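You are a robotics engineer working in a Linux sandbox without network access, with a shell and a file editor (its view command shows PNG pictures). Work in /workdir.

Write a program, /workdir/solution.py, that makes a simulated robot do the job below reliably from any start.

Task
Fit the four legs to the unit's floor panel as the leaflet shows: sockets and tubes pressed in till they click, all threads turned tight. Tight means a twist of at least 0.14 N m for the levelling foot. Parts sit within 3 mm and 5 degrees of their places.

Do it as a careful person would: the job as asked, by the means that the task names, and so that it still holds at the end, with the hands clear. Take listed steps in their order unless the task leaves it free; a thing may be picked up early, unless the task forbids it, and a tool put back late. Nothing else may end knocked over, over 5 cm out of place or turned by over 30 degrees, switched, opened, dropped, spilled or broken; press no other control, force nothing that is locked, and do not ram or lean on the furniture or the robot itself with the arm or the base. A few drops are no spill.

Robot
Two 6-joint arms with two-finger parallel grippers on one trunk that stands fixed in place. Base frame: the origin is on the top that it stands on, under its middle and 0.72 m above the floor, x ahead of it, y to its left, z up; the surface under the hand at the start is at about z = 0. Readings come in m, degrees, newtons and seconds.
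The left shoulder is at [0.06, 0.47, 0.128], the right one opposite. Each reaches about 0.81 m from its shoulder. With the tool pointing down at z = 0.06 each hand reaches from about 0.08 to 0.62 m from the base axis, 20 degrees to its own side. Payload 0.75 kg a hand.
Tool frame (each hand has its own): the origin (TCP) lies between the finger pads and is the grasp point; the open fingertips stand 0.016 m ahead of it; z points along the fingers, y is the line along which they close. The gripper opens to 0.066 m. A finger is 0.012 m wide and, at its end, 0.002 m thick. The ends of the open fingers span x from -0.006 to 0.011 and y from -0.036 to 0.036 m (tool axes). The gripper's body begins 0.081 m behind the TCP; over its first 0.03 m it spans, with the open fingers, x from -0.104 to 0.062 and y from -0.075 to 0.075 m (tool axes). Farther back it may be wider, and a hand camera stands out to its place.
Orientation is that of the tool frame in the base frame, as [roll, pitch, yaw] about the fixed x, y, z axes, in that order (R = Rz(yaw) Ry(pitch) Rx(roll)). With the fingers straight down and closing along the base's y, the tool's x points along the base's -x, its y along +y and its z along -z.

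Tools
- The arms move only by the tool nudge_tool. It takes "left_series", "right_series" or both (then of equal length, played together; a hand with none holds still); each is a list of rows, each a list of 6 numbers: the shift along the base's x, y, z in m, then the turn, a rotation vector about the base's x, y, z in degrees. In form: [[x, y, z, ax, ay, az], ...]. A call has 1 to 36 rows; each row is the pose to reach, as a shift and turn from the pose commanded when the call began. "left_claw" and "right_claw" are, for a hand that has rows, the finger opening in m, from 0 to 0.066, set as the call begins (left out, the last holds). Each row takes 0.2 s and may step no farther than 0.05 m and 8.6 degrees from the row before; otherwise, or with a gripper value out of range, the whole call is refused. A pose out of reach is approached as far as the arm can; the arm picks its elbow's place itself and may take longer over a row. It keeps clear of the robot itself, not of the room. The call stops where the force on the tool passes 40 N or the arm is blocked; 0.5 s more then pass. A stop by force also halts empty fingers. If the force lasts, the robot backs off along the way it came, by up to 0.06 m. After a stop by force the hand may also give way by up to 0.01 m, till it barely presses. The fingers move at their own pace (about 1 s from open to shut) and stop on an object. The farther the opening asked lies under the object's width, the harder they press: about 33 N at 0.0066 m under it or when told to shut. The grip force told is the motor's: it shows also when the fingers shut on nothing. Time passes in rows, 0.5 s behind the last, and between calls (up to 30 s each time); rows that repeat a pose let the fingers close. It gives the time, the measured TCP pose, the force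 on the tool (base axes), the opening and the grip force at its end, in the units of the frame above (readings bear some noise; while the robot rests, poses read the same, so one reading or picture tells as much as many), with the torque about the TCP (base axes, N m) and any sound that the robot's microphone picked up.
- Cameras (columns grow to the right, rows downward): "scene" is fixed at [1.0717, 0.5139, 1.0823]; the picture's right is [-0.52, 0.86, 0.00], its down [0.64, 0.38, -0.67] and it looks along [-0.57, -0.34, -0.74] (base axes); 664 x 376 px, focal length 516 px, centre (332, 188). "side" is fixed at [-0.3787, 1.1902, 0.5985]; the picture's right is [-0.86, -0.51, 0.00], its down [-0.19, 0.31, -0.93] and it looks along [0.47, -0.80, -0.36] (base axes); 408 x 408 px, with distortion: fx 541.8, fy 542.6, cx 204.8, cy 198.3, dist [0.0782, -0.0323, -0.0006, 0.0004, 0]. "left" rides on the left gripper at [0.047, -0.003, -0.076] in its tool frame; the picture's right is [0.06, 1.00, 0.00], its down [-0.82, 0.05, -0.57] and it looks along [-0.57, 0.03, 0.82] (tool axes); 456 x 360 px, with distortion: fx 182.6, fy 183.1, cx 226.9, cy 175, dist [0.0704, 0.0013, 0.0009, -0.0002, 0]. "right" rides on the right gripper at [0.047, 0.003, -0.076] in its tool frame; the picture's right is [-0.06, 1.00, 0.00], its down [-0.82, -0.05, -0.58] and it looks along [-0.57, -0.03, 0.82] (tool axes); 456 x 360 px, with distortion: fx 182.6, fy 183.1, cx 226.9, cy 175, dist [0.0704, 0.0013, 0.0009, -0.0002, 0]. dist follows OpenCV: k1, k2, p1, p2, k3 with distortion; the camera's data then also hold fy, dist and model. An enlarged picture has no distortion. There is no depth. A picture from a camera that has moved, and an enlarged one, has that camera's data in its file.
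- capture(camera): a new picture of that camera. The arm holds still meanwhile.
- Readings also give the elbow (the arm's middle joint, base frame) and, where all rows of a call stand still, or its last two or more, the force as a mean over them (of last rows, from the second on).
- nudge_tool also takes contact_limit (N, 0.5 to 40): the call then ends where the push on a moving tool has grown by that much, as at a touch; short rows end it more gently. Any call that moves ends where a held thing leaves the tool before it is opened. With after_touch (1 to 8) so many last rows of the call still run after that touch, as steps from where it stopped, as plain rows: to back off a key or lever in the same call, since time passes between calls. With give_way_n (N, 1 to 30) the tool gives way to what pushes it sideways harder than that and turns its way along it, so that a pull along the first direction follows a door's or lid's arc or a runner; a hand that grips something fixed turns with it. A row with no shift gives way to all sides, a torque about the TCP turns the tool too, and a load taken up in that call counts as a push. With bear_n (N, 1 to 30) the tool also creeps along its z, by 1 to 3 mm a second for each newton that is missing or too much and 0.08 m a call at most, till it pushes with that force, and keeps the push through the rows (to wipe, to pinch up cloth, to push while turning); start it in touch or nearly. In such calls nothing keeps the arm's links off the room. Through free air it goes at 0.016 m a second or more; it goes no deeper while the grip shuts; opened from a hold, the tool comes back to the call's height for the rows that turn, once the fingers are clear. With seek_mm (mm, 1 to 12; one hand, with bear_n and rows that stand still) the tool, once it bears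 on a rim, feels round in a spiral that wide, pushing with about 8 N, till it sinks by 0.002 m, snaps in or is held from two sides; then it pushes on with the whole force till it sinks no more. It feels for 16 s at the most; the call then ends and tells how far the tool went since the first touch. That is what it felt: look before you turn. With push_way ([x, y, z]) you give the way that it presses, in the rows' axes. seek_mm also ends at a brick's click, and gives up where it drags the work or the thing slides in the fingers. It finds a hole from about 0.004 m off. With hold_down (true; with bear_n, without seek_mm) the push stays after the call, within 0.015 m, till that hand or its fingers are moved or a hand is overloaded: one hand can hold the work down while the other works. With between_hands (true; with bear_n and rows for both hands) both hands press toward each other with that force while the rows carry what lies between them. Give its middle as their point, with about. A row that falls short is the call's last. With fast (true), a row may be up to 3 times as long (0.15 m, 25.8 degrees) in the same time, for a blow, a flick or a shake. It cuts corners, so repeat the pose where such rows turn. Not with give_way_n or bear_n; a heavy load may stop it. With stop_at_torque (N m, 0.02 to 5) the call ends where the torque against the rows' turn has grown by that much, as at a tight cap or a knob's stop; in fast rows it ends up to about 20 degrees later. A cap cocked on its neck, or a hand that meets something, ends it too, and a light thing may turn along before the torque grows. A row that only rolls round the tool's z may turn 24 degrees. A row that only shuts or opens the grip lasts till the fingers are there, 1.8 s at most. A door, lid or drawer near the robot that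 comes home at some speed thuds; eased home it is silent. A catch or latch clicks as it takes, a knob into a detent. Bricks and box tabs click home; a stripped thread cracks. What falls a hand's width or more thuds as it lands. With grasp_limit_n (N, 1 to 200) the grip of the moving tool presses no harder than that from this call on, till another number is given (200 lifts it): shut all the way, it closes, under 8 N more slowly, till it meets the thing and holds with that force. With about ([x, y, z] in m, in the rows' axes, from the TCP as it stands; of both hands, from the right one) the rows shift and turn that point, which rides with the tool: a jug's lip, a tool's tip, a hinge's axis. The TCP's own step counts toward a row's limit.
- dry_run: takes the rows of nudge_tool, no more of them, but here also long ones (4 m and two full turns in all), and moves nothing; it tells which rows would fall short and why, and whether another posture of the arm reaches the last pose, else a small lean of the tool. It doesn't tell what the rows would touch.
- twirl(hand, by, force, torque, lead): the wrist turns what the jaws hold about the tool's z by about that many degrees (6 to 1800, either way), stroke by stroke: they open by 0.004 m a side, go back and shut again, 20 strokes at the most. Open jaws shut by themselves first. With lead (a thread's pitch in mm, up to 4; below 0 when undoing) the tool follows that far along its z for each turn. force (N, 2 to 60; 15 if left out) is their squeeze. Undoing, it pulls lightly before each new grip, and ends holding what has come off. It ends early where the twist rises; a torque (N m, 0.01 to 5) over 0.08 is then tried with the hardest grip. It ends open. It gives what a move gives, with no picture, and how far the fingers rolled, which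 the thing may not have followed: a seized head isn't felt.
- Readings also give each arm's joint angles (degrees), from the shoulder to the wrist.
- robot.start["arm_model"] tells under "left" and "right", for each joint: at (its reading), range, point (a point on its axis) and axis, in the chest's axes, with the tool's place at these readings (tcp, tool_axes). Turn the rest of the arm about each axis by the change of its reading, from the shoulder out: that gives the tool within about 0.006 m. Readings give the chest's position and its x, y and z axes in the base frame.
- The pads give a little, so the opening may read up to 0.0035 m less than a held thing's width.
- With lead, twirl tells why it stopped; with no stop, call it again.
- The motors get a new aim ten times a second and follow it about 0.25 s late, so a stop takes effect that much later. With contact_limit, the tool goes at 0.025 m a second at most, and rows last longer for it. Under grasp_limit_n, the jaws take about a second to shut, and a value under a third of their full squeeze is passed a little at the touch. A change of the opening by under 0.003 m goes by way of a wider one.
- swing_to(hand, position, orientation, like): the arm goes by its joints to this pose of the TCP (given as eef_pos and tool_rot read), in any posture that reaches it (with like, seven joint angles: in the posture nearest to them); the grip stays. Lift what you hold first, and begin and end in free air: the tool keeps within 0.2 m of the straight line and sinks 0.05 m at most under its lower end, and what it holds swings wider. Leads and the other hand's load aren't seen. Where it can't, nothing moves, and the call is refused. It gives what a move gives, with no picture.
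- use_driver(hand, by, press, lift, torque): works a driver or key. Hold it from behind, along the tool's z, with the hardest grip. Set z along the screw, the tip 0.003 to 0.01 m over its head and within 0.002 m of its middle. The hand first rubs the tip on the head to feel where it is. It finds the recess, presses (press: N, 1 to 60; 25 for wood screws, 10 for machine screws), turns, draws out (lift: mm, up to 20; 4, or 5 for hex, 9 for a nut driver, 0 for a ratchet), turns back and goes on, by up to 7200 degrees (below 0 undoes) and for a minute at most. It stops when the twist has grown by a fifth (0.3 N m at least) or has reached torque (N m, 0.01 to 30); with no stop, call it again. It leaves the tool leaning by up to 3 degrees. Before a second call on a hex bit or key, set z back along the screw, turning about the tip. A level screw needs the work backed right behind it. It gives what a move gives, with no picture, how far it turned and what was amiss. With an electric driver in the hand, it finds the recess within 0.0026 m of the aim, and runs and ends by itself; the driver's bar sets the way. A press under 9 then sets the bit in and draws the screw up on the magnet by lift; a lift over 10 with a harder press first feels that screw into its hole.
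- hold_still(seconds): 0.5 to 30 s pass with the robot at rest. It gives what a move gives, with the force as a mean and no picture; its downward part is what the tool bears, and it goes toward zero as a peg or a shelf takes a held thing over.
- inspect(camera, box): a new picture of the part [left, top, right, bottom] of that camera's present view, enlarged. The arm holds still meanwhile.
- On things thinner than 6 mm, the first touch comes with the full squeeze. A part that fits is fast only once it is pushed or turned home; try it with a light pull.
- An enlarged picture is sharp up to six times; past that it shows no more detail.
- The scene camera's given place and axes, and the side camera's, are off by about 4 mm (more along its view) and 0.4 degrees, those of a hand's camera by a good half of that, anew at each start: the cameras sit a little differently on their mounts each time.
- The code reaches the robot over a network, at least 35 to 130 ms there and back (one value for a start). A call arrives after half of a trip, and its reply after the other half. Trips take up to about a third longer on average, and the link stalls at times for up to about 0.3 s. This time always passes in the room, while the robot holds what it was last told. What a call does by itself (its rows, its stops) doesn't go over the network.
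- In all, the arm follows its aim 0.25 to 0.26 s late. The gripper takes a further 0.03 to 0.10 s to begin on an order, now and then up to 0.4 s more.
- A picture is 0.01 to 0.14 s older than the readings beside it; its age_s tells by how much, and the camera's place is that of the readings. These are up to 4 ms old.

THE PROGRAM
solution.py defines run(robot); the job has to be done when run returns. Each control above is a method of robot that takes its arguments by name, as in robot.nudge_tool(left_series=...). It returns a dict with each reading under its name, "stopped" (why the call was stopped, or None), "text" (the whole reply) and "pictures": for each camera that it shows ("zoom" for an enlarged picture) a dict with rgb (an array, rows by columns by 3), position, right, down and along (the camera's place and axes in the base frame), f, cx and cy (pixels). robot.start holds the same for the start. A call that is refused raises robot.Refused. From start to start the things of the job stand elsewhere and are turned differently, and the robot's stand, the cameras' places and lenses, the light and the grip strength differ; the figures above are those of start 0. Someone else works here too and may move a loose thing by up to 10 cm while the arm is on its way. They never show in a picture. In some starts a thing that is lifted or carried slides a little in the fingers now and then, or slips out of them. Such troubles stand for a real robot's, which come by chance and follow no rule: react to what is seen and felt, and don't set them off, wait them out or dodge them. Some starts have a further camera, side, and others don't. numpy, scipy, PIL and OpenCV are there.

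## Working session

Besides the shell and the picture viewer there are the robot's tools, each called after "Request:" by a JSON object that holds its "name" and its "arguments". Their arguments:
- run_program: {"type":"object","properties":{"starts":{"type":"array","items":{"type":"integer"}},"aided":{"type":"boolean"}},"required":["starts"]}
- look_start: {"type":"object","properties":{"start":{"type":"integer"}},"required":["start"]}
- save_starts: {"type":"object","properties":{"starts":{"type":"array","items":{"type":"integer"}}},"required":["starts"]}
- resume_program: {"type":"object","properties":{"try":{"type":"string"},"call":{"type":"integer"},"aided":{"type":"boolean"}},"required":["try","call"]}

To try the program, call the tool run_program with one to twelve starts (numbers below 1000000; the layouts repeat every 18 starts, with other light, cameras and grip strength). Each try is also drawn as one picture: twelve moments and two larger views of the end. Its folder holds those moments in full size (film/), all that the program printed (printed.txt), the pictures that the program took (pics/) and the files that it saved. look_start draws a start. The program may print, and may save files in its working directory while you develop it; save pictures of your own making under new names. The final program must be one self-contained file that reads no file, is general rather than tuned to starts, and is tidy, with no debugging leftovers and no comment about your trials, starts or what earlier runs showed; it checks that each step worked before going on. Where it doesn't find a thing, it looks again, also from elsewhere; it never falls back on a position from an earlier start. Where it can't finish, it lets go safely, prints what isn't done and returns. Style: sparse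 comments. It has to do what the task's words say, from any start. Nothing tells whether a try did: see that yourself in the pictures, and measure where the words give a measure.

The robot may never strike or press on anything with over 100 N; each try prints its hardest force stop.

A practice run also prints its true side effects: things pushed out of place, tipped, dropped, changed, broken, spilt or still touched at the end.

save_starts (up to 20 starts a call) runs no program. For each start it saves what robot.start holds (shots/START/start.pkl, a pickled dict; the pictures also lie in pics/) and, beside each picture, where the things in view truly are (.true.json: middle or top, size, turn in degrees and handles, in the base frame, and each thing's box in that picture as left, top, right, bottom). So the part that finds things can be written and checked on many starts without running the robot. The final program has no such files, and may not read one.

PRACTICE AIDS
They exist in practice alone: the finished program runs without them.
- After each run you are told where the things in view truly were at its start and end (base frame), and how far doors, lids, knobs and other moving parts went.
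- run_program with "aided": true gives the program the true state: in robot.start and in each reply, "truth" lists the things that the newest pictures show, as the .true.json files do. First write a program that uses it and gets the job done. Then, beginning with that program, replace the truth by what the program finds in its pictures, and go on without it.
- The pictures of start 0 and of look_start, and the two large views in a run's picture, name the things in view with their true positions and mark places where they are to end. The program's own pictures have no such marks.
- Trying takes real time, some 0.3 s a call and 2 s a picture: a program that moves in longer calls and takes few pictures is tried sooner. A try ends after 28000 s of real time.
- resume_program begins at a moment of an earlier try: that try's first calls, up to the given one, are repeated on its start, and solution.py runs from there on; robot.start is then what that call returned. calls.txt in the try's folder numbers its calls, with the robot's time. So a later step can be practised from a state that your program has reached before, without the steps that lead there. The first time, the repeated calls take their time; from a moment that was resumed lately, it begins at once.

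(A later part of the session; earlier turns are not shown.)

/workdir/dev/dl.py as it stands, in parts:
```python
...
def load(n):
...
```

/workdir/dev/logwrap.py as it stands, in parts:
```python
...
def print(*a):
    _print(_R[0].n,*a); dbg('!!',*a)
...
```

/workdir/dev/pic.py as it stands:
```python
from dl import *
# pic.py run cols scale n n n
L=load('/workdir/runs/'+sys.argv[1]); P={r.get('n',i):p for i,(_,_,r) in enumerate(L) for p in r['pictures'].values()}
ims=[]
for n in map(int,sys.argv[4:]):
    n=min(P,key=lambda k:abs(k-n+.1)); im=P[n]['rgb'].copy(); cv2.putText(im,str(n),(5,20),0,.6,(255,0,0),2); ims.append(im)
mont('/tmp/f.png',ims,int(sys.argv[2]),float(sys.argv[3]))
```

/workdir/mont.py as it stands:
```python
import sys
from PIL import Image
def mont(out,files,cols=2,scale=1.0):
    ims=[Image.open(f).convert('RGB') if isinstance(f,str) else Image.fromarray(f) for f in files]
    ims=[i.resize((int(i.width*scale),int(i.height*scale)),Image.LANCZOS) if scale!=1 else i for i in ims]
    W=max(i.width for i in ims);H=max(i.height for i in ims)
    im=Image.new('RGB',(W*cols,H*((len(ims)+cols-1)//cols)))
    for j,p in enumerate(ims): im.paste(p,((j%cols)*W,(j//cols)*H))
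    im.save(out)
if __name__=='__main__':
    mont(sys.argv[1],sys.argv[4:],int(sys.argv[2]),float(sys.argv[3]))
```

Request:
{"name": "run_program", "arguments": {"starts": [1012,2006,3007,4001,5011,6005,7015,8006,9016,10008], "aided": true}}

```text
start 1012: the program crashed; ended at 172 s after 105 calls; force stops 0; side effects: none; picture: runs/015_start1012/film.png
truly, at the start (base frame, m): unit floor panel middle [0.244, 0.227, 0.009], turned -11.0 degrees; leg socket middle [0.209, 0.497, 0.02], turned -168.0 degrees; leg tube middle [0.28, 0.454, 0.045], turned -95.0 degrees; levelling foot middle [0.363, 0.434, 0.018], turned 177.0 degrees; leg socket middle [0.101, 0.002, 0.02], turned 21.0 degrees; leg tube middle [0.156, -0.088, 0.045], turned -156.0 degrees; levelling foot middle [0.245, 0.017, 0.018], turned -109.0 degrees; leg socket middle [0.31, 0.58, 0.02], turned 131.0 degrees; leg tube middle [0.429, 0.608, 0.045], turned 72.0 degrees; levelling foot middle [0.136, 0.599, 0.018], turned -55.0 degrees; leg socket middle [0.457, -0.003, 0.02], turned -87.0 degrees; leg tube middle [0.363, -0.045, 0.045], turned -7.0 degrees; levelling foot middle [0.342, -0.128, 0.018], turned -76.0 degrees; cross divider middle [0.315, -0.354, 0.027], turned 0.0 degrees; long divider middle [0.45, -0.61, 0.027], turned -90.0 degrees; long divider middle [0.492, -0.61, 0.027], turned -90.0 degrees
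truly, at the end (base frame, m): unit floor panel middle [0.243, 0.228, 0.009], turned -11.0 degrees; leg socket middle [0.091, 0.176, 0.028], turned 79.0 degrees; leg tube middle [0.28, 0.454, 0.045], turned -95.0 degrees; levelling foot middle [0.363, 0.434, 0.018], turned 177.0 degrees; leg socket middle [0.121, 0.334, 0.033], turned -11.0 degrees; leg tube middle [0.156, -0.088, 0.045], turned -156.0 degrees; levelling foot middle [0.245, 0.017, 0.018], turned -109.0 degrees; leg socket middle [0.31, 0.58, 0.02], turned 131.0 degrees; leg tube middle [0.429, 0.608, 0.045], turned 72.0 degrees; levelling foot middle [0.136, 0.599, 0.018], turned -55.0 degrees; leg socket middle [0.457, -0.003, 0.02], turned -87.0 degrees; leg tube middle [0.363, -0.045, 0.045], turned -7.0 degrees; levelling foot middle [0.342, -0.128, 0.018], turned -76.0 degrees; cross divider middle [0.315, -0.354, 0.027], turned 0.0 degrees; oak drawer insert middle [0.295, -0.61, 0.028], turned -90.0 degrees; cross divider middle [0.315, -0.31, 0.027], turned 0.0 degrees
102 Setback: the left arm was stopped: out of reach
Traceback (most recent call last):
  File "solution.py", line 1311, in go_on
    self.advance()
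    ~~~~~~~~~~~~^^
  File "solution.py", line 1282, in advance
    self.press_home(self.fitter, goal)
    ~~~~~~~~~~~~~~~^^^^^^^^^^^^^^^^^^^
  File "solution.py", line 1177, in press_home
    left = self.lower(arm, goal, np.clip(left, 0.001, 0.004), force)
  File "solution.py", line 1114, in lower
    arm.bear(arm.within_reach(raised(goal, left - step), arm.held), force, rows=3 + int(step / 0.004))
    ~~~~~~~~^^^^^^^^^^^^^^^^^^^^^^^^^^^^^^^^^^^^^^^^^^^^^^^^^^^^^^^^^^^^^^^^^^^^^^^^^^^^^^^^^^^^^^^^^^
  File "solution.py", line 704, in bear
    self.send(orders)
    ~~~~~~~~~^^^^^^^^
  File "solution.py", line 673, in send
    raise Setback(f"the {self.hand} arm was stopped: {self.reply['stopped'] or 'out of reach'}")
<run_path>.Setback: the left arm was stopped: out of reach

During handling of the above exception, another exception occurred:

Traceback (most recent call last):
  File "solution.py", line 1391, in run
    try: main(robot)
         ~~~~^^^^^^^
  File "solution.py", line 1323, in run
    Job(robot).work()
    ~~~~~~~~~~~~~~~^^
  File "solution.py", line 1304, in work
    self.go_on()
    ~~~~~~~~~~^^
  File "solution.py", line 1315, in go_on
    self.recover()
    ~~~~~~~~~~~~^^
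  File "solution.py", line 1293, in recover
    arm.back_off(0.03)
    ~~~~~~~~~~~~^^^^^^
  File "solution.py", line 720, in back_off
    self.anchor()
    ~~~~~~~~~~~^^
  File "solution.py", line 643, in anchor
    self.read(self.robot.swing_to(hand=self.hand, position=T[:3, 3].tolist(), orientation=np.degrees(angles).tolist(),
              ~~~~~~~~~~~~~~~~~~~^^^^^^^^^^^^^^^^^^^^^^^^^^^^^^^^^^^^^^^^^^^^^^^^^^^^^^^^^^^^^^^^^^^^^^^^^^^^^^^^^^^^^
  File "solution.py", line 1340, in g
    r=f(**kw)
Refused: it found no way there; nothing moved

start 2006: the program ran to its end; ended at 1351 s after 774 calls; force stops 0; side effects: none; picture: runs/015_start2006/film.png
truly, at the start (base frame, m): unit floor panel middle [0.263, 0.077, 0.009], turned 179.0 degrees; leg socket middle [0.451, 0.296, 0.02], turned 54.0 degrees; leg tube middle [0.235, 0.272, 0.045], turned 108.0 degrees; levelling foot middle [0.339, 0.26, 0.018], turned -32.0 degrees; leg socket middle [0.247, -0.278, 0.02], turned 4.0 degrees; leg tube middle [0.186, -0.35, 0.045], turned -80.0 degrees; levelling foot middle [0.154, -0.173, 0.018], turned -85.0 degrees; leg socket middle [0.127, 0.35, 0.02], turned 118.0 degrees; leg tube middle [0.499, 0.437, 0.045], turned 106.0 degrees; levelling foot middle [0.287, 0.348, 0.018], turned -169.0 degrees; leg socket middle [0.375, -0.227, 0.02], turned 37.0 degrees; leg tube middle [0.512, -0.248, 0.045], turned -98.0 degrees; levelling foot middle [0.25, -0.143, 0.018], turned -54.0 degrees; leaflet middle [0.596, 0.108, 0.092], turned -89.0 degrees; spoon rest middle [0.327, -0.438, 0.025], turned 0.0 degrees; spoon rest middle [0.419, -0.438, 0.025], turned 0.0 degrees
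truly, at the end (base frame, m): unit floor panel middle [0.255, 0.066, 0.009], turned 174.0 degrees; leg socket middle [0.402, 0.132, 0.028], turned 84.0 degrees; leg tube middle [0.402, 0.132, 0.069], turned 76.0 degrees; levelling foot middle [0.124, 0.16, 0.112], turned -138.0 degrees; leg socket middle [0.107, 0.001, 0.028], turned -6.0 degrees; leg tube middle [0.107, 0.001, 0.069], turned -85.0 degrees; levelling foot middle [0.107, 0.001, 0.112], turned -89.0 degrees; leg socket middle [0.124, 0.16, 0.028], turned 84.0 degrees; leg tube middle [0.124, 0.16, 0.069], turned 18.0 degrees; levelling foot middle [0.402, 0.132, 0.112], turned 173.0 degrees; leg socket middle [0.386, -0.027, 0.029], turned 174.0 degrees; leg tube middle [0.385, -0.028, 0.07], turned -179.0 degrees; levelling foot middle [0.384, -0.028, 0.113], turned 150.0 degrees; cross divider middle [0.315, -0.51, 0.027], turned 0.0 degrees; spoon rest middle [0.235, -0.438, 0.025], turned 0.0 degrees; spoon rest middle [0.327, -0.438, 0.025], turned 0.0 degrees
727 Setback: a foot is not on its leg
774 [3, 3, 3, 3]

start 3007: the program ran to its end; ended at 1021 s after 555 calls; force stops 0; side effects: none; picture: runs/015_start3007/film.png
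truly, at the start (base frame, m): unit floor panel middle [0.353, 0.048, 0.009], turned -93.0 degrees; leg socket middle [0.049, 0.281, 0.02], turned 16.0 degrees; leg tube middle [0.363, 0.46, 0.045], turned 91.0 degrees; levelling foot middle [0.426, 0.298, 0.018], turned 110.0 degrees; leg socket middle [0.346, -0.324, 0.02], turned -109.0 degrees; leg tube middle [0.403, -0.245, 0.045], turned 160.0 degrees; levelling foot middle [0.293, -0.198, 0.018], turned 133.0 degrees; leg socket middle [0.182, 0.408, 0.02], turned 11.0 degrees; leg tube middle [0.219, 0.313, 0.045], turned -36.0 degrees; levelling foot middle [0.298, 0.342, 0.018], turned 167.0 degrees; leg socket middle [0.082, -0.275, 0.02], turned -109.0 degrees; leg tube middle [0.5, -0.378, 0.045], turned -49.0 degrees; levelling foot middle [0.172, -0.05, 0.018], turned -177.0 degrees; spoon rest middle [0.419, -0.438, 0.025], turned 0.0 degrees; spoon rest middle [0.327, -0.438, 0.025], turned 0.0 degrees; cross divider middle [0.315, -0.51, 0.027], turned 0.0 degrees
truly, at the end (base frame, m): unit floor panel middle [0.351, 0.046, 0.009], turned -94.0 degrees; leg socket middle [0.44, 0.181, 0.028], turned -4.0 degrees; leg tube middle [0.44, 0.181, 0.069], turned 26.0 degrees; levelling foot middle [0.44, 0.181, 0.112], turned 74.0 degrees; leg socket middle [0.421, -0.099, 0.028], turned -94.0 degrees; leg tube middle [0.262, -0.088, 0.069], turned -176.0 degrees; levelling foot middle [0.421, -0.099, 0.112], turned -153.0 degrees; leg socket middle [0.281, 0.192, 0.028], turned -4.0 degrees; leg tube middle [0.281, 0.192, 0.069], turned -40.0 degrees; levelling foot middle [0.281, 0.192, 0.112], turned 132.0 degrees; leg socket middle [0.262, -0.088, 0.028], turned -94.0 degrees; leg tube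 middle [0.421, -0.099, 0.069], turned -36.0 degrees; levelling foot middle [0.262, -0.088, 0.112], turned 88.0 degrees; cross divider middle [0.315, -0.51, 0.027], turned 0.0 degrees; spoon rest middle [0.235, -0.438, 0.025], turned 0.0 degrees; spoon rest middle [0.327, -0.438, 0.025], turned 0.0 degrees
73 Setback: a socket does not go into its place
555 [3, 3, 3, 3]

start 4001: the program ran to its end; ended at 1098 s after 638 calls; force stops 0; side effects: none; picture: runs/015_start4001/film.png
truly, at the start (base frame, m): unit floor panel middle [0.293, 0.021, 0.009], turned -1.0 degrees; leg socket middle [0.207, 0.218, 0.02], turned -9.0 degrees; leg tube middle [0.412, 0.484, 0.045], turned 38.0 degrees; levelling foot middle [0.299, 0.351, 0.018], turned -128.0 degrees; leg socket middle [0.348, -0.343, 0.02], turned -68.0 degrees; leg tube middle [0.172, -0.324, 0.045], turned 1.0 degrees; levelling foot middle [0.462, -0.203, 0.018], turned -35.0 degrees; leg socket middle [0.547, 0.343, 0.02], turned -91.0 degrees; leg tube middle [0.294, 0.473, 0.045], turned 31.0 degrees; levelling foot middle [0.388, 0.306, 0.018], turned -92.0 degrees; leg socket middle [0.454, -0.338, 0.02], turned 114.0 degrees; leg tube middle [0.305, -0.153, 0.045], turned -125.0 degrees; levelling foot middle [0.262, -0.291, 0.018], turned 23.0 degrees; leaflet middle [0.608, 0.032, 0.092], turned -91.0 degrees; spoon rest middle [0.327, -0.438, 0.025], turned 0.0 degrees; spoon rest middle [0.419, -0.438, 0.025], turned 0.0 degrees
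truly, at the end (base frame, m): unit floor panel middle [0.29, 0.017, 0.009], turned -3.0 degrees; leg socket middle [0.154, 0.104, 0.028], turned -3.0 degrees; leg tube middle [0.434, 0.089, 0.069], turned -56.0 degrees; levelling foot middle [0.154, 0.104, 0.112], turned -176.0 degrees; leg socket middle [0.146, -0.056, 0.028], turned -93.0 degrees; leg tube middle [0.425, -0.071, 0.07], turned 61.0 degrees; levelling foot middle [0.424, -0.071, 0.113], turned -173.0 degrees; leg socket middle [0.434, 0.089, 0.028], turned 177.0 degrees; leg tube middle [0.154, 0.104, 0.069], turned -48.0 degrees; levelling foot middle [0.434, 0.089, 0.112], turned -159.0 degrees; leg socket middle [0.425, -0.071, 0.028], turned 177.0 degrees; leg tube middle [0.146, -0.056, 0.069], turned -97.0 degrees; levelling foot middle [0.146, -0.056, 0.112], turned 64.0 degrees; cross divider middle [0.315, -0.51, 0.027], turned 0.0 degrees; spoon rest middle [0.235, -0.438, 0.025], turned 0.0 degrees; spoon rest middle [0.327, -0.438, 0.025], turned 0.0 degrees
493 Setback: a foot does not go into its place
501 Setback: a foot does not go into its place
509 Setback: the panel is not where it was
517 Setback: the panel is not where it was
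638 [3, 3, 3, 3]

start 5011: the program ran to its end; ended at 972 s after 546 calls; force stops 0; side effects: none; picture: runs/015_start5011/film.png
truly, at the start (base frame, m): unit floor panel middle [0.254, 0.037, 0.009], turned 87.0 degrees; leg socket middle [0.386, 0.362, 0.02], turned 154.0 degrees; leg tube middle [0.456, 0.258, 0.045], turned 16.0 degrees; levelling foot middle [0.259, 0.346, 0.018], turned -138.0 degrees; leg socket middle [0.437, -0.17, 0.02], turned -10.0 degrees; leg tube middle [0.561, -0.238, 0.045], turned 93.0 degrees; levelling foot middle [0.26, -0.354, 0.018], turned 94.0 degrees; leg socket middle [0.13, 0.293, 0.02], turned 125.0 degrees; leg tube middle [0.447, 0.101, 0.045], turned -101.0 degrees; levelling foot middle [0.477, 0.381, 0.018], turned 179.0 degrees; leg socket middle [0.257, -0.254, 0.02], turned 93.0 degrees; leg tube middle [0.401, -0.305, 0.045], turned -43.0 degrees; levelling foot middle [0.143, -0.238, 0.018], turned 50.0 degrees; leaflet middle [0.601, 0.038, 0.092], turned -90.0 degrees; spoon rest middle [0.235, -0.438, 0.025], turned 0.0 degrees; spoon rest middle [0.327, -0.438, 0.025], turned 0.0 degrees
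truly, at the end (base frame, m): unit floor panel middle [0.253, 0.037, 0.009], turned 87.0 degrees; leg socket middle [0.18, 0.181, 0.028], turned 87.0 degrees; leg tube middle [0.34, 0.173, 0.069], turned 74.0 degrees; levelling foot middle [0.18, 0.181, 0.112], turned -175.0 degrees; leg socket middle [0.167, -0.099, 0.028], turned -3.0 degrees; leg tube middle [0.167, -0.099, 0.069], turned 147.0 degrees; levelling foot middle [0.326, -0.106, 0.112], turned 74.0 degrees; leg socket middle [0.34, 0.173, 0.028], turned 87.0 degrees; leg tube middle [0.18, 0.181, 0.069], turned -72.0 degrees; levelling foot middle [0.34, 0.173, 0.112], turned 148.0 degrees; leg socket middle [0.326, -0.106, 0.028], turned 87.0 degrees; leg tube middle [0.326, -0.106, 0.069], turned -20.0 degrees; levelling foot middle [0.167, -0.099, 0.112], turned 50.0 degrees; cross divider middle [0.315, -0.51, 0.027], turned 0.0 degrees; spoon rest middle [0.327, -0.438, 0.025], turned 0.0 degrees; spoon rest middle [0.235, -0.438, 0.025], turned 0.0 degrees
546 [3, 3, 3, 3]

start 6005: the program ran to its end; ended at 945 s after 539 calls; force stops 0; side effects: none; picture: runs/015_start6005/film.png
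truly, at the start (base frame, m): unit floor panel middle [0.333, 0.001, 0.009], turned -85.0 degrees; leg socket middle [0.266, 0.277, 0.02], turned 94.0 degrees; leg tube middle [0.147, 0.182, 0.045], turned -47.0 degrees; levelling foot middle [0.516, 0.272, 0.018], turned 116.0 degrees; leg socket middle [0.549, -0.409, 0.02], turned -123.0 degrees; leg tube middle [0.423, -0.229, 0.045], turned -173.0 degrees; levelling foot middle [0.302, -0.345, 0.018], turned -101.0 degrees; leg socket middle [0.184, 0.365, 0.02], turned -49.0 degrees; leg tube middle [0.408, 0.332, 0.045], turned -64.0 degrees; levelling foot middle [0.28, 0.376, 0.018], turned -69.0 degrees; leg socket middle [0.073, -0.325, 0.02], turned -175.0 degrees; leg tube middle [0.485, -0.314, 0.045], turned -167.0 degrees; levelling foot middle [0.35, -0.252, 0.018], turned -77.0 degrees; leaflet middle [0.599, -0.01, 0.092], turned -90.0 degrees; spoon rest middle [0.327, -0.488, 0.025], turned 0.0 degrees; spoon rest middle [0.235, -0.488, 0.025], turned 0.0 degrees
truly, at the end (base frame, m): unit floor panel middle [0.332, 0.001, 0.009], turned -85.0 degrees; leg socket middle [0.242, 0.134, 0.028], turned 95.0 degrees; leg tube middle [0.401, 0.147, 0.069], turned -43.0 degrees; levelling foot middle [0.242, 0.134, 0.112], turned 108.0 degrees; leg socket middle [0.423, -0.132, 0.028], turned -85.0 degrees; leg tube middle [0.423, -0.132, 0.069], turned -171.0 degrees; levelling foot middle [0.264, -0.145, 0.112], turned -79.0 degrees; leg socket middle [0.401, 0.147, 0.028], turned -85.0 degrees; leg tube middle [0.242, 0.134, 0.069], turned -102.0 degrees; levelling foot middle [0.401, 0.147, 0.112], turned -97.0 degrees; leg socket middle [0.264, -0.145, 0.028], turned -175.0 degrees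; leg tube middle [0.264, -0.145, 0.069], turned -138.0 degrees; levelling foot middle [0.423, -0.132, 0.112], turned -85.0 degrees; spoon rest middle [0.235, -0.488, 0.025], turned 0.0 degrees; spoon rest middle [0.327, -0.488, 0.025], turned 0.0 degrees; cross divider middle [0.315, -0.56, 0.027], turned 0.0 degrees
539 [3, 3, 3, 3]

start 7015: the program ran to its end; ended at 977 s after 543 calls; force stops 0; side effects: none; picture: runs/015_start7015/film.png
truly, at the start (base frame, m): unit floor panel middle [0.337, 0.02, 0.009], turned 92.0 degrees; leg socket middle [0.293, 0.349, 0.02], turned -164.0 degrees; leg tube middle [0.163, 0.313, 0.045], turned 84.0 degrees; levelling foot middle [0.444, 0.467, 0.018], turned 138.0 degrees; leg socket middle [0.178, -0.228, 0.02], turned 158.0 degrees; leg tube middle [0.147, 0.044, 0.045], turned 99.0 degrees; levelling foot middle [0.253, -0.373, 0.018], turned -85.0 degrees; leg socket middle [0.073, 0.097, 0.02], turned 90.0 degrees; leg tube middle [0.366, 0.278, 0.045], turned -61.0 degrees; levelling foot middle [0.074, 0.325, 0.018], turned 116.0 degrees; leg socket middle [0.359, -0.228, 0.02], turned 107.0 degrees; leg tube middle [0.542, -0.298, 0.045], turned -101.0 degrees; levelling foot middle [0.415, -0.324, 0.018], turned -102.0 degrees; leaflet middle [0.595, 0.075, 0.092], turned -94.0 degrees; spoon rest middle [0.327, -0.438, 0.025], turned 0.0 degrees; spoon rest middle [0.419, -0.438, 0.025], turned 0.0 degrees
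truly, at the end (base frame, m): unit floor panel middle [0.335, 0.021, 0.009], turned 92.0 degrees; leg socket middle [0.25, 0.158, 0.028], turned -178.0 degrees; leg tube middle [0.41, 0.164, 0.069], turned 73.0 degrees; levelling foot middle [0.25, 0.158, 0.112], turned 82.0 degrees; leg socket middle [0.26, -0.122, 0.028], turned -178.0 degrees; leg tube middle [0.26, -0.122, 0.069], turned 81.0 degrees; levelling foot middle [0.42, -0.116, 0.112], turned -122.0 degrees; leg socket middle [0.41, 0.164, 0.028], turned -88.0 degrees; leg tube middle [0.25, 0.158, 0.069], turned -90.0 degrees; levelling foot middle [0.41, 0.164, 0.112], turned 137.0 degrees; leg socket middle [0.42, -0.116, 0.028], turned -178.0 degrees; leg tube middle [0.42, -0.116, 0.069], turned -99.0 degrees; levelling foot middle [0.26, -0.122, 0.112], turned -66.0 degrees; cross divider middle [0.315, -0.51, 0.027], turned 0.0 degrees; spoon rest middle [0.235, -0.438, 0.025], turned 0.0 degrees; spoon rest middle [0.327, -0.438, 0.025], turned 0.0 degrees
543 [3, 3, 3, 3]

start 8006: the program ran to its end; ended at 1097 s after 571 calls; force stops 0; side effects: none; picture: runs/015_start8006/film.png
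truly, at the start (base frame, m): unit floor panel middle [0.353, -0.029, 0.009], turned -86.0 degrees; leg socket middle [0.16, 0.266, 0.02], turned -139.0 degrees; leg tube middle [0.472, 0.23, 0.045], turned 48.0 degrees; levelling foot middle [0.353, 0.287, 0.018], turned -59.0 degrees; leg socket middle [0.391, -0.317, 0.02], turned 157.0 degrees; leg tube middle [0.21, -0.283, 0.045], turned 74.0 degrees; levelling foot middle [0.534, -0.339, 0.018], turned -28.0 degrees; leg socket middle [0.124, 0.353, 0.02], turned 144.0 degrees; leg tube middle [0.27, 0.222, 0.045], turned 132.0 degrees; levelling foot middle [0.391, 0.413, 0.018], turned -107.0 degrees; leg socket middle [0.441, -0.406, 0.02], turned -73.0 degrees; leg tube middle [0.222, -0.436, 0.045], turned -114.0 degrees; levelling foot middle [0.107, -0.293, 0.018], turned -157.0 degrees; spoon rest middle [0.419, -0.488, 0.025], turned 0.0 degrees; spoon rest middle [0.327, -0.488, 0.025], turned 0.0 degrees; cross divider middle [0.315, -0.56, 0.027], turned 0.0 degrees
truly, at the end (base frame, m): unit floor panel middle [0.352, -0.03, 0.009], turned -86.0 degrees; leg socket middle [0.262, 0.104, 0.028], turned -176.0 degrees; leg tube middle [0.472, 0.23, 0.045], turned 48.0 degrees; levelling foot middle [0.353, 0.287, 0.018], turned -59.0 degrees; leg socket middle [0.442, -0.164, 0.028], turned 94.0 degrees; leg tube middle [0.21, -0.283, 0.045], turned 74.0 degrees; levelling foot middle [0.534, -0.339, 0.018], turned -28.0 degrees; leg socket middle [0.31, 0.014, 0.043], turned 162.0 degrees; leg tube middle [0.27, 0.222, 0.045], turned 132.0 degrees; levelling foot middle [0.391, 0.413, 0.018], turned -107.0 degrees; leg socket middle [0.282, -0.175, 0.028], turned -86.0 degrees; leg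 tube middle [0.222, -0.436, 0.045], turned -114.0 degrees; levelling foot middle [0.107, -0.293, 0.018], turned -157.0 degrees; spoon rest middle [0.235, -0.488, 0.025], turned 0.0 degrees; spoon rest middle [0.327, -0.488, 0.025], turned 0.0 degrees; cross divider middle [0.315, -0.56, 0.027], turned 0.0 degrees
68 Setback: the socket can't be made out in the left hand
70 Setback: the left arm was stopped: stopped in row 9 (left hand): the held thing left the tool; the commanded pose is now the measured one
192 Setback: no socket was found
246 Setback: no socket was found
300 Setback: no socket was found
354 Setback: no socket was found
408 Setback: no socket was found
462 Setback: no socket was found
516 Setback: no socket was found
570 Setback: no socket was found
571 [1, 0, 1, 1]

start 9016: the program ran to its end; ended at 996 s after 544 calls; force stops 0; side effects: none; picture: runs/015_start9016/film.png
truly, at the start (base frame, m): unit floor panel middle [0.33, 0.039, 0.009], turned -93.0 degrees; leg socket middle [0.417, 0.358, 0.02], turned -37.0 degrees; leg tube middle [0.518, 0.397, 0.045], turned 21.0 degrees; levelling foot middle [0.354, 0.474, 0.018], turned 5.0 degrees; leg socket middle [0.44, -0.218, 0.02], turned -36.0 degrees; leg tube middle [0.551, -0.269, 0.045], turned 109.0 degrees; levelling foot middle [0.176, -0.271, 0.018], turned -147.0 degrees; leg socket middle [0.14, 0.244, 0.02], turned 123.0 degrees; leg tube middle [0.38, 0.274, 0.045], turned -157.0 degrees; levelling foot middle [0.247, 0.349, 0.018], turned 36.0 degrees; leg socket middle [0.345, -0.287, 0.02], turned -142.0 degrees; leg tube middle [0.436, -0.343, 0.045], turned -53.0 degrees; levelling foot middle [0.206, -0.371, 0.018], turned 81.0 degrees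; leaflet middle [0.595, 0.009, 0.092], turned -92.0 degrees; spoon rest middle [0.235, -0.438, 0.025], turned 0.0 degrees; spoon rest middle [0.327, -0.438, 0.025], turned 0.0 degrees
truly, at the end (base frame, m): unit floor panel middle [0.329, 0.039, 0.009], turned -93.0 degrees; leg socket middle [0.258, 0.184, 0.028], turned -93.0 degrees; leg tube middle [0.418, 0.174, 0.069], turned -57.0 degrees; levelling foot middle [0.418, 0.174, 0.112], turned -58.0 degrees; leg socket middle [0.401, -0.106, 0.028], turned -3.0 degrees; leg tube middle [0.241, -0.096, 0.069], turned -145.0 degrees; levelling foot middle [0.241, -0.096, 0.112], turned -162.0 degrees; leg socket middle [0.418, 0.174, 0.028], turned 87.0 degrees; leg tube middle [0.258, 0.184, 0.069], turned 178.0 degrees; levelling foot middle [0.258, 0.184, 0.112], turned 19.0 degrees; leg socket middle [0.241, -0.096, 0.028], turned -93.0 degrees; leg tube middle [0.401, -0.106, 0.069], turned 18.0 degrees; levelling foot middle [0.401, -0.106, 0.112], turned 81.0 degrees; cross divider middle [0.315, -0.51, 0.027], turned 0.0 degrees; spoon rest middle [0.235, -0.438, 0.025], turned 0.0 degrees; spoon rest middle [0.327, -0.438, 0.025], turned 0.0 degrees
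544 [3, 3, 3, 3]

start 10008: the program ran to its end; ended at 1027 s after 561 calls; force stops 0; side effects: none; picture: runs/015_start10008/film.png
truly, at the start (base frame, m): unit floor panel middle [0.252, 0.018, 0.009], turned 1.0 degrees; leg socket middle [0.203, 0.257, 0.02], turned -99.0 degrees; leg tube middle [0.465, 0.303, 0.045], turned 153.0 degrees; levelling foot middle [0.507, 0.379, 0.018], turned -89.0 degrees; leg socket middle [0.438, -0.362, 0.02], turned 176.0 degrees; leg tube middle [0.502, -0.279, 0.045], turned -42.0 degrees; levelling foot middle [0.36, -0.299, 0.018], turned 87.0 degrees; leg socket middle [0.23, 0.401, 0.02], turned 13.0 degrees; leg tube middle [0.321, 0.47, 0.045], turned 108.0 degrees; levelling foot middle [0.101, 0.209, 0.018], turned 120.0 degrees; leg socket middle [0.12, -0.211, 0.02], turned -134.0 degrees; leg tube middle [0.314, -0.196, 0.045], turned -166.0 degrees; levelling foot middle [0.241, -0.353, 0.018], turned -88.0 degrees; leaflet middle [0.608, 0.06, 0.092], turned -91.0 degrees; spoon rest middle [0.327, -0.438, 0.025], turned 0.0 degrees; spoon rest middle [0.235, -0.438, 0.025], turned 0.0 degrees
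truly, at the end (base frame, m): unit floor panel middle [0.251, 0.018, 0.009], turned 1.0 degrees; leg socket middle [0.11, 0.095, 0.028], turned -89.0 degrees; leg tube middle [0.11, 0.095, 0.069], turned 32.0 degrees; levelling foot middle [0.11, 0.095, 0.112], turned -178.0 degrees; leg socket middle [0.393, -0.06, 0.028], turned -179.0 degrees; leg tube middle [0.393, -0.06, 0.069], turned -12.0 degrees; levelling foot middle [0.393, -0.06, 0.112], turned 164.0 degrees; leg socket middle [0.39, 0.1, 0.028], turned 1.0 degrees; leg tube middle [0.39, 0.1, 0.069], turned 49.0 degrees; levelling foot middle [0.39, 0.1, 0.112], turned -135.0 degrees; leg socket middle [0.113, -0.064, 0.028], turned -179.0 degrees; leg tube middle [0.113, -0.064, 0.069], turned -151.0 degrees; levelling foot middle [0.113, -0.064, 0.112], turned -60.0 degrees; cross divider middle [0.315, -0.51, 0.027], turned 0.0 degrees; spoon rest middle [0.327, -0.438, 0.025], turned 0.0 degrees; spoon rest middle [0.235, -0.438, 0.025], turned 0.0 degrees
561 [3, 3, 3, 3]
```

```bash
cd /workdir/runs; s(){ awk -v a=$2 -v b=$3 '$1>=a && $1<=b' 015_start$1/dbg.txt | cut -c1-190; }; s 8006 57 76; echo; s 1012 57 110; echo; s 3007 66 84; echo; s 4001 484 530; cd ../dev; python3 pic.py 015_start8006 3 1 63 68 75
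```

```text
57 survey [('s', 0.388, -0.316), ('f', 0.348, 0.284), ('t', 0.468, 0.224), ('f', 0.532, -0.336), ('t', 0.264, 0.216), ('s', 0.156, 0.264), ('s', 0.44, -0.404), ('f', 0.104, -0.292), ('f', 0.
57 CK socket [0.12 0.35] left 2 left t=102 wall=164
59    option 0 cost 0.51 polar [-61.56   0.42   0.04   0.97   0.     0.  ]
63    table fit [-1.16 -1.12  0.17 -0.22 -0.14 24.01] 237 1.00
65    gripped 0.0418 [-0.35 -0.48 -0.02] 32.4
66    option 0 cost 0.03 polar [-61.33   0.42   0.04  36.53  -0.22   0.02]
68    held fit [-2.88  1.04 33.51] [ 7.96 -3.08] [ 5.19 -1.22  1.45 -1.45 -8.22 11.52] 39 0.31 0.0414
68    held fit [-7.68  0.58 39.72] [22.13 -1.33] [  9.34  -3.68  -4.76  -9.18 -20.65   4.77] 87 0.53 0.0414
68 !! Setback: the socket can't be made out in the left hand
69    option 0 cost 0.03 polar [-61.33   0.42   0.04  36.53  -0.22   0.02]
70 !! Setback: the left arm was stopped: stopped in row 9 (left hand): the held thing left the tool; the commanded pose is now the measured one
73 CK socket [0.16 0.26] left 2 left t=142 wall=208
74    option 0 cost 0.00 polar [-61.54   0.42   0.04   1.24   0.     0.  ]

57 survey [('t', 0.156, -0.084), ('t', 0.364, -0.04), ('s', 0.1, 0.004), ('f', 0.248, 0.02), ('s', 0.456, 0.004), ('f', 0.344, -0.12), ('t', 0.424, 0.612), ('s', 0.208, 0.5), ('f', 0.36, 0.4
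57 CK socket [0.21 0.5 ] left 2 left t=95 wall=158
59    option 0 cost 0.03 polar [-83.84   0.29   0.04 -20.35   0.     0.  ]
63    table fit [-0.58 -1.18 -0.79 -0.15  0.08 12.38] 253 0.98
65    gripped 0.0408 [ 0.75 -0.14  0.22] 32.5
66    option 0 cost 0.03 polar [-84.15   0.3    0.04 -32.42   0.11  -0.2 ]
68    held fit [ 2.65  0.08 35.35] [0.03 0.18] [ 0.01 -0.16 -0.13 -0.14  0.05 -0.04] 153 0.98 0.0408
70    near [-0.48  0.68 -0.36  0.09 -0.01 -0.01]
71    lower 5 [ 0.02  0.56  4.82 -0.07  0.12 -0.01] [-1.7, 1.1, 10.4] 0.0408 []
72    lower 14 [-0.07  0.61 -0.58  0.11 -0.08  0.04] [0.4, -2.1, 15.2] 0.0406 ['heard: snap']
73    lower 14 [-0.02  0.55 -0.61  0.08 -0.07  0.05] [-1.9, 0.1, 21.3] 0.0408 []
77    on leg True [-0.   -0.22 -0.99  0.17 -0.1  -0.02] 261 1.00
77 CK socket [0.1 0. ] left 1 left t=142 wall=225
85    option 7 cost 1.94 polar [-65.48   0.15   0.04 -30.4    5.06   8.63]
89    table fit [-2.12  0.32 -0.42 -0.23  0.25 -8.37] 261 0.97
91    gripped 0.0406 [-0.34  1.01  1.9 ] 33.2
96    option 0 cost 0.13 polar [-64.99   0.15   0.04  37.29  -5.89   7.89]
98    held fit [-4.59 -0.06 36.77] [9.55 0.13] [-0.24  0.06 -0.45  0.09  0.23 -0.12] 158 0.99 0.0406
100    near [-0.33  0.26  0.36 -0.02  0.1  -0.13]
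101    lower 5 [-0.68  0.84  5.06  0.21  0.27 -0.21] [-0.2, -0.3, 9.4] 0.0406 []
102 !! Setback: the left arm was stopped: out of reach
105 END wall=274

66    option 0 cost 0.00 polar [-51.7    0.35   0.04  10.18   0.13  -0.13]
68    held fit [-8.98  0.58 39.97] [ 7.18 -1.77] [ 8.76 -7.01 -4.8  -3.46 -6.75 -0.23] 42 0.33 0.0406
68    held fit [-14.68  -0.78  41.24] [26.59  0.45] [ 12.13 -11.81  -6.04 -18.96 -20.34   1.27] 115 0.74 0.0406
70    near [ 0.81 -0.01  0.44 -0.21 -0.15  0.11]
71    lower 5 [ 2.34 -1.6   9.98 -0.61 -0.5   0.06] [3.2, -3.6, 14.9] 0.0405 []
72    lower 10 [ 2.71 -2.09  9.34 -0.67 -0.69 -0.09] [2.7, -2.8, 17.4] 0.0405 []
73 !! Setback: a socket does not go into its place
74    option 0 cost 0.00 polar [-51.53   0.36   0.05   8.76  -3.75  27.41]
76    held fit [-14.63  -0.62  41.03] [26.36  0.24] [0.14 0.08 0.21 0.33 0.06 4.76] 155 0.99 0.0405
78    near [ 0.51  0.05  0.85 -0.06 -0.1   0.11]
79    lower 5 [-0.12 -0.25  6.3  -0.18  0.05 -0.06] [0.1, -1.3, 8.5] 0.0405 []
80    lower 14 [ 0.17 -0.18  0.8   0.09 -0.35 -0.06] [0.8, -2.4, 15.5] 0.0405 ['heard: snap']
81    lower 14 [-0.05 -0.16 -0.26  0.05 -0.16 -0.05] [0.5, -1.4, 20.0] 0.0405 []

485    gripped 0.0533 [0.42 0.58 2.1 ] 33.1
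486    option 0 cost 0.24 polar [ 47.91   0.55   0.13 -92.84  -0.44   0.07]
488    held fit [ 3.12  0.19 36.24] [-0.33  0.49] [-0.17  0.43 -0.14 -0.46  0.3  -0.25] 173 0.75 0.0533
488    panel? right True 331 0.95 4.5 [-1.76 -4.38 -2.07 -0.33 -0.15  0.12]
490    near [-0.19  0.85  1.01  0.12 -0.09 -0.16]
491    lower 1 [ 1.08  1.08 17.4   0.44 -0.24 -0.25] [11.4, 13.6, 4.0] 0.0533 []
492    lower 4 [-0.9  -1.3  20.23  0.02  0.02 -0.03] [-10.0, -11.4, -3.8] 0.0533 []
493 !! Setback: a foot does not go into its place
494    option 0 cost 0.24 polar [ 47.85   0.55   0.13 -92.53  -0.35  -0.47]
496    held fit [ 3.49  0.42 35.55] [-0.51  0.76] [-0.1   0.44  0.69 -0.07  0.31 -0.66] 185 0.80 0.0533
498    near [-0.09  0.57  1.05  0.11  0.1  -0.19]
499    lower 1 [-0.77 -0.89 17.85 -0.16  0.07 -0.  ] [-2.7, -3.1, -1.9] 0.0533 []
500    lower 4 [-1.82  0.25 18.44  0.18  0.28 -0.01] [1.1, 1.7, 0.5] 0.0533 []
501 !! Setback: a foot does not go into its place
502    option 0 cost 0.23 polar [ 47.78   0.55   0.13 -91.38  -0.53  -0.74]
504    held fit [ 3.47  0.32 35.45] [-0.51  0.91] [-0.05 -0.09  0.1  -0.11  0.11 -0.28] 175 0.75 0.0533
504    panel? right False 165 0.50 2.3 [ 2.47  3.18  1.34  0.07  0.04 -0.45]
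509    panel? right False 6 0.02 1.9 [-2.22  0.76  0.28  0.06  0.11  0.03]
509    panel? right False 6 0.02 2.6 [-3.05  0.25  0.24  0.02  0.19  0.03]
509 !! Setback: the panel is not where it was
510    option 0 cost 0.23 polar [ 47.81   0.55   0.13 -91.65  -0.54  -0.9 ]
512    held fit [ 3.34  0.43 35.5 ] [-0.37  0.79] [ 0.16 -0.01 -0.05 -0.01 -0.19 -0.03] 172 0.74 0.0533
512    panel? right False 34 0.10 2.6 [ 4.5   3.37  0.25  0.06 -0.14 -0.38]
517 !! Setback: the panel is not where it was
518    option 0 cost 0.23 polar [ 47.78   0.55   0.13 -91.52  -0.39  -0.78]
520    held fit [ 3.56  0.21 35.22] [-0.6   1.09] [-0.31 -0.02  0.28 -0.06  0.38  0.31] 180 0.78 0.0533
522    near [-0.35  0.31 -0.02 -0.14  0.17 -0.17]
523    lower 1 [-0.34  0.64 17.86  0.28 -0.17 -0.2 ] [9.8, 12.6, 5.5] 0.0533 []
524    lower 4 [-1.44 -0.58 12.12 -0.39  0.53 -0.2 ] [-8.2, -9.0, 0.6] 0.0533 []
```

View /tmp/f.png

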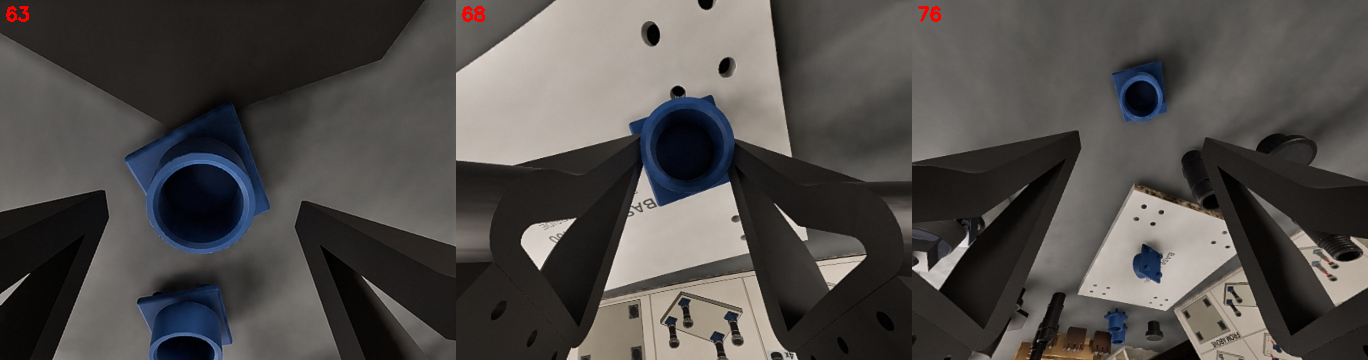

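```bash
cd /workdir/dev; cat > q1.py <<'E'
from dl import *
for run,ns in(('015_start8006',range(63,73)),('015_start3007',range(63,70)),('014_start22',range(138,162))):
    L=pickle.load(open('/workdir/runs/'+run+'/log.pkl','rb')); print(run)
    for n in ns:
        nm,kw,r=L[n]
        if 'left_eef_pos' not in r or nm=='dry_run': continue
        p=np.array(r['left_eef_pos']); t=min((t for t in r.get('truth',[]) if 'socket' in t['name']),key=lambda t:np.linalg.norm(t['centre']-p),default={})
        print(n,nm,r['time'],p,r['left_finger_gap'],r['left_finger_force'],t.get('centre'),t.get('tilt'),[l for l in r['text'].split('\n') if l.startswith('heard')])
L=pickle.load(open('/workdir/runs/015_start8006/log.pkl','rb'))
print(np.array(L[67][1]['left_series']).round(3)[:8])
print(np.array(L[70][1]['left_series']).round(3))
E
python3 q1.py; grep -h "held fit" ../runs/015*/dbg.txt | awk '{gsub(/[][]/," "); if ($7>4||$7<-4||$8>3||$8<-3) print}' | cut -c1-150; grep -c moved ../runs/01[345]*/dbg.txt
```

```text
015_start8006
64 nudge_tool 128.7 [0.123 0.345 0.036] 0.066 0.0 [0.124, 0.353, 0.02] 0 []
65 nudge_tool 130.4 [0.124 0.345 0.037] 0.0418 32.4 [0.123, 0.352, 0.021] 0 []
67 nudge_tool 134.7 [0.298 0.081 0.068] 0.0414 31.9 [0.302, 0.086, 0.051] 34 []
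70 nudge_tool 137.7 [0.298 0.08  0.068] 0.0 25.2 [0.311, 0.015, 0.043] 101 []
71 nudge_tool 139.3 [0.298 0.08  0.068] 0.066 0.1 [0.311, 0.015, 0.043] 101 []
72 nudge_tool 140.9 [0.297 0.082 0.087] 0.066 0.0 [0.311, 0.015, 0.043] 101 []
015_start3007
64 nudge_tool 127.2 [0.181 0.401 0.036] 0.066 0.1 [0.182, 0.408, 0.02] 0 []
65 nudge_tool 129.0 [0.181 0.401 0.036] 0.0413 32.5 [0.182, 0.408, 0.02] 0 []
67 nudge_tool 133.4 [0.306 0.159 0.073] 0.0406 32.6 [0.316, 0.158, 0.048] 32 []
69 nudge_tool 136.3 [0.28  0.182 0.074] 0.0406 33.2 [0.283, 0.19, 0.05] 4 []
014_start22
138 nudge_tool 243.2 [ 0.46  -0.004  0.036] 0.0413 33.3 [0.458, -0.003, 0.02] 0 []
140 nudge_tool 248.2 [0.133 0.293 0.066] 0.0413 33.0 [0.137, 0.296, 0.051] 0 []
142 nudge_tool 250.6 [0.114 0.329 0.062] 0.0413 33.1 [0.12, 0.332, 0.048] 0 []
143 nudge_tool 252.4 [0.114 0.33  0.055] 0.0413 33.1 [0.12, 0.333, 0.041] 1 []
144 nudge_tool 254.0 [0.114 0.329 0.056] 0.0413 32.9 [0.12, 0.333, 0.043] 0 []
145 nudge_tool 256.0 [0.115 0.33  0.047] 0.0413 32.8 [0.12, 0.333, 0.033] 2 []
146 nudge_tool 257.0 [0.115 0.33  0.045] 0.0413 32.7 [0.12, 0.333, 0.032] 1 []
147 nudge_tool 258.6 [0.111 0.34  0.062] 0.0413 32.3 [0.118, 0.344, 0.049] 1 []
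148 swing_to 259.5 [0.112 0.339 0.064] 0.0413 32.7 [0.118, 0.343, 0.05] 1 []
150 nudge_tool 262.4 [0.132 0.295 0.064] 0.0413 32.8 [0.137, 0.299, 0.05] 4 []
152 nudge_tool 265.0 [0.112 0.339 0.064] 0.0413 32.5 [0.118, 0.344, 0.05] 0 []
153 nudge_tool 266.8 [0.11  0.34  0.055] 0.0413 32.5 [0.116, 0.344, 0.041] 0 []
154 nudge_tool 268.4 [0.111 0.34  0.056] 0.0413 32.3 [0.117, 0.344, 0.043] 0 []
155 nudge_tool 270.1 [0.111 0.341 0.05 ] 0.0413 32.2 [0.117, 0.345, 0.036] 2 []
156 nudge_tool 271.7 [0.107 0.345 0.073] 0.041 31.1 [0.114, 0.349, 0.058] 28 []
157 swing_to 272.5 [0.107 0.345 0.074] 0.041 30.2 [0.114, 0.348, 0.058] 28 []
159 nudge_tool 275.2 [0.131 0.305 0.065] 0.041 30.6 [0.137, 0.308, 0.05] 29 []
161 nudge_tool 278.3 [0.114 0.335 0.061] 0.041 30.8 [0.117, 0.345, 0.049] 0 []
[[ 0.001 -0.002  0.022 -0.597 -0.312 -0.025]
 [ 0.001 -0.001  0.062 -0.506 -0.403  0.272]
 [ 0.001  0.     0.101 -0.46  -0.45   0.538]
 [ 0.009 -0.018  0.119 -0.539 -0.477  0.542]
 [ 0.028 -0.053  0.117 -0.152 -0.152  3.033]
 [ 0.048 -0.087  0.117 -0.716 -0.105  8.695]
 [ 0.068 -0.119  0.118 -0.962  0.073 14.392]
 [ 0.089 -0.151  0.118 -1.199  0.229 20.106]]
[[ 0.    -0.002  0.028 -0.98  -0.533  0.298]
 [-0.     0.     0.066 -0.943 -0.569  0.575]
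 [ 0.002  0.002  0.08  -0.642 -0.706  0.192]
 [ 0.002  0.001  0.042 -0.677 -0.673  0.015]
 [ 0.001  0.003  0.002  0.887  0.359 -0.093]
 [-0.001  0.002 -0.008  0.794  0.512 -0.176]
 [-0.001  0.002 -0.008  0.794  0.512 -0.176]
 [-0.001  0.002 -0.008  0.794  0.512 -0.176]
 [-0.    -0.     0.    -0.006  0.    -0.001]]
98    held fit  -4.59 -0.06 36.77   9.55 0.13   -0.24  0.06 -0.45  0.09  0.23 -0.12  158 0.99 0.0406
68    held fit  -8.98  0.58 39.97    7.18 -1.77    8.76 -7.01 -4.8  -3.46 -6.75 -0.23  42 0.33 0.0406
68    held fit  -14.68  -0.78  41.24   26.59  0.45    12.13 -11.81  -6.04 -18.96 -20.34   1.27  115 0.74 0.0406
76    held fit  -14.63  -0.62  41.03   26.36  0.24   0.14 0.08 0.21 0.33 0.06 4.76  155 0.99 0.0405
216    held fit  19.89  0.96 75.61   -4.39 -0.66   -0.95  0.15 -1.12  0.06  0.97  0.4   144 0.95 0.0313
68    held fit  -2.88  1.04 33.51    7.96 -3.08    5.19 -1.22  1.45 -1.45 -8.22 11.52  39 0.31 0.0414
68    held fit  -7.68  0.58 39.72   22.13 -1.33     9.34  -3.68  -4.76  -9.18 -20.65   4.77  87 0.53 0.0414
../runs/013_start17/dbg.txt:1
../runs/014_start20/dbg.txt:1
../runs/014_start22/dbg.txt:1
../runs/014_start24/dbg.txt:0
../runs/014_start26/dbg.txt:0
../runs/014_start27/dbg.txt:1
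../runs/014_start28/dbg.txt:0
../runs/014_start30/dbg.txt:1
../runs/014_start33/dbg.txt:0
../runs/015_start10008/dbg.txt:0
../runs/015_start1012/dbg.txt:0
../runs/015_start2006/dbg.txt:1
../runs/015_start3007/dbg.txt:0
../runs/015_start4001/dbg.txt:0
../runs/015_start5011/dbg.txt:0
../runs/015_start6005/dbg.txt:0
../runs/015_start7015/dbg.txt:0
../runs/015_start8006/dbg.txt:0
../runs/015_start9016/dbg.txt:0
```

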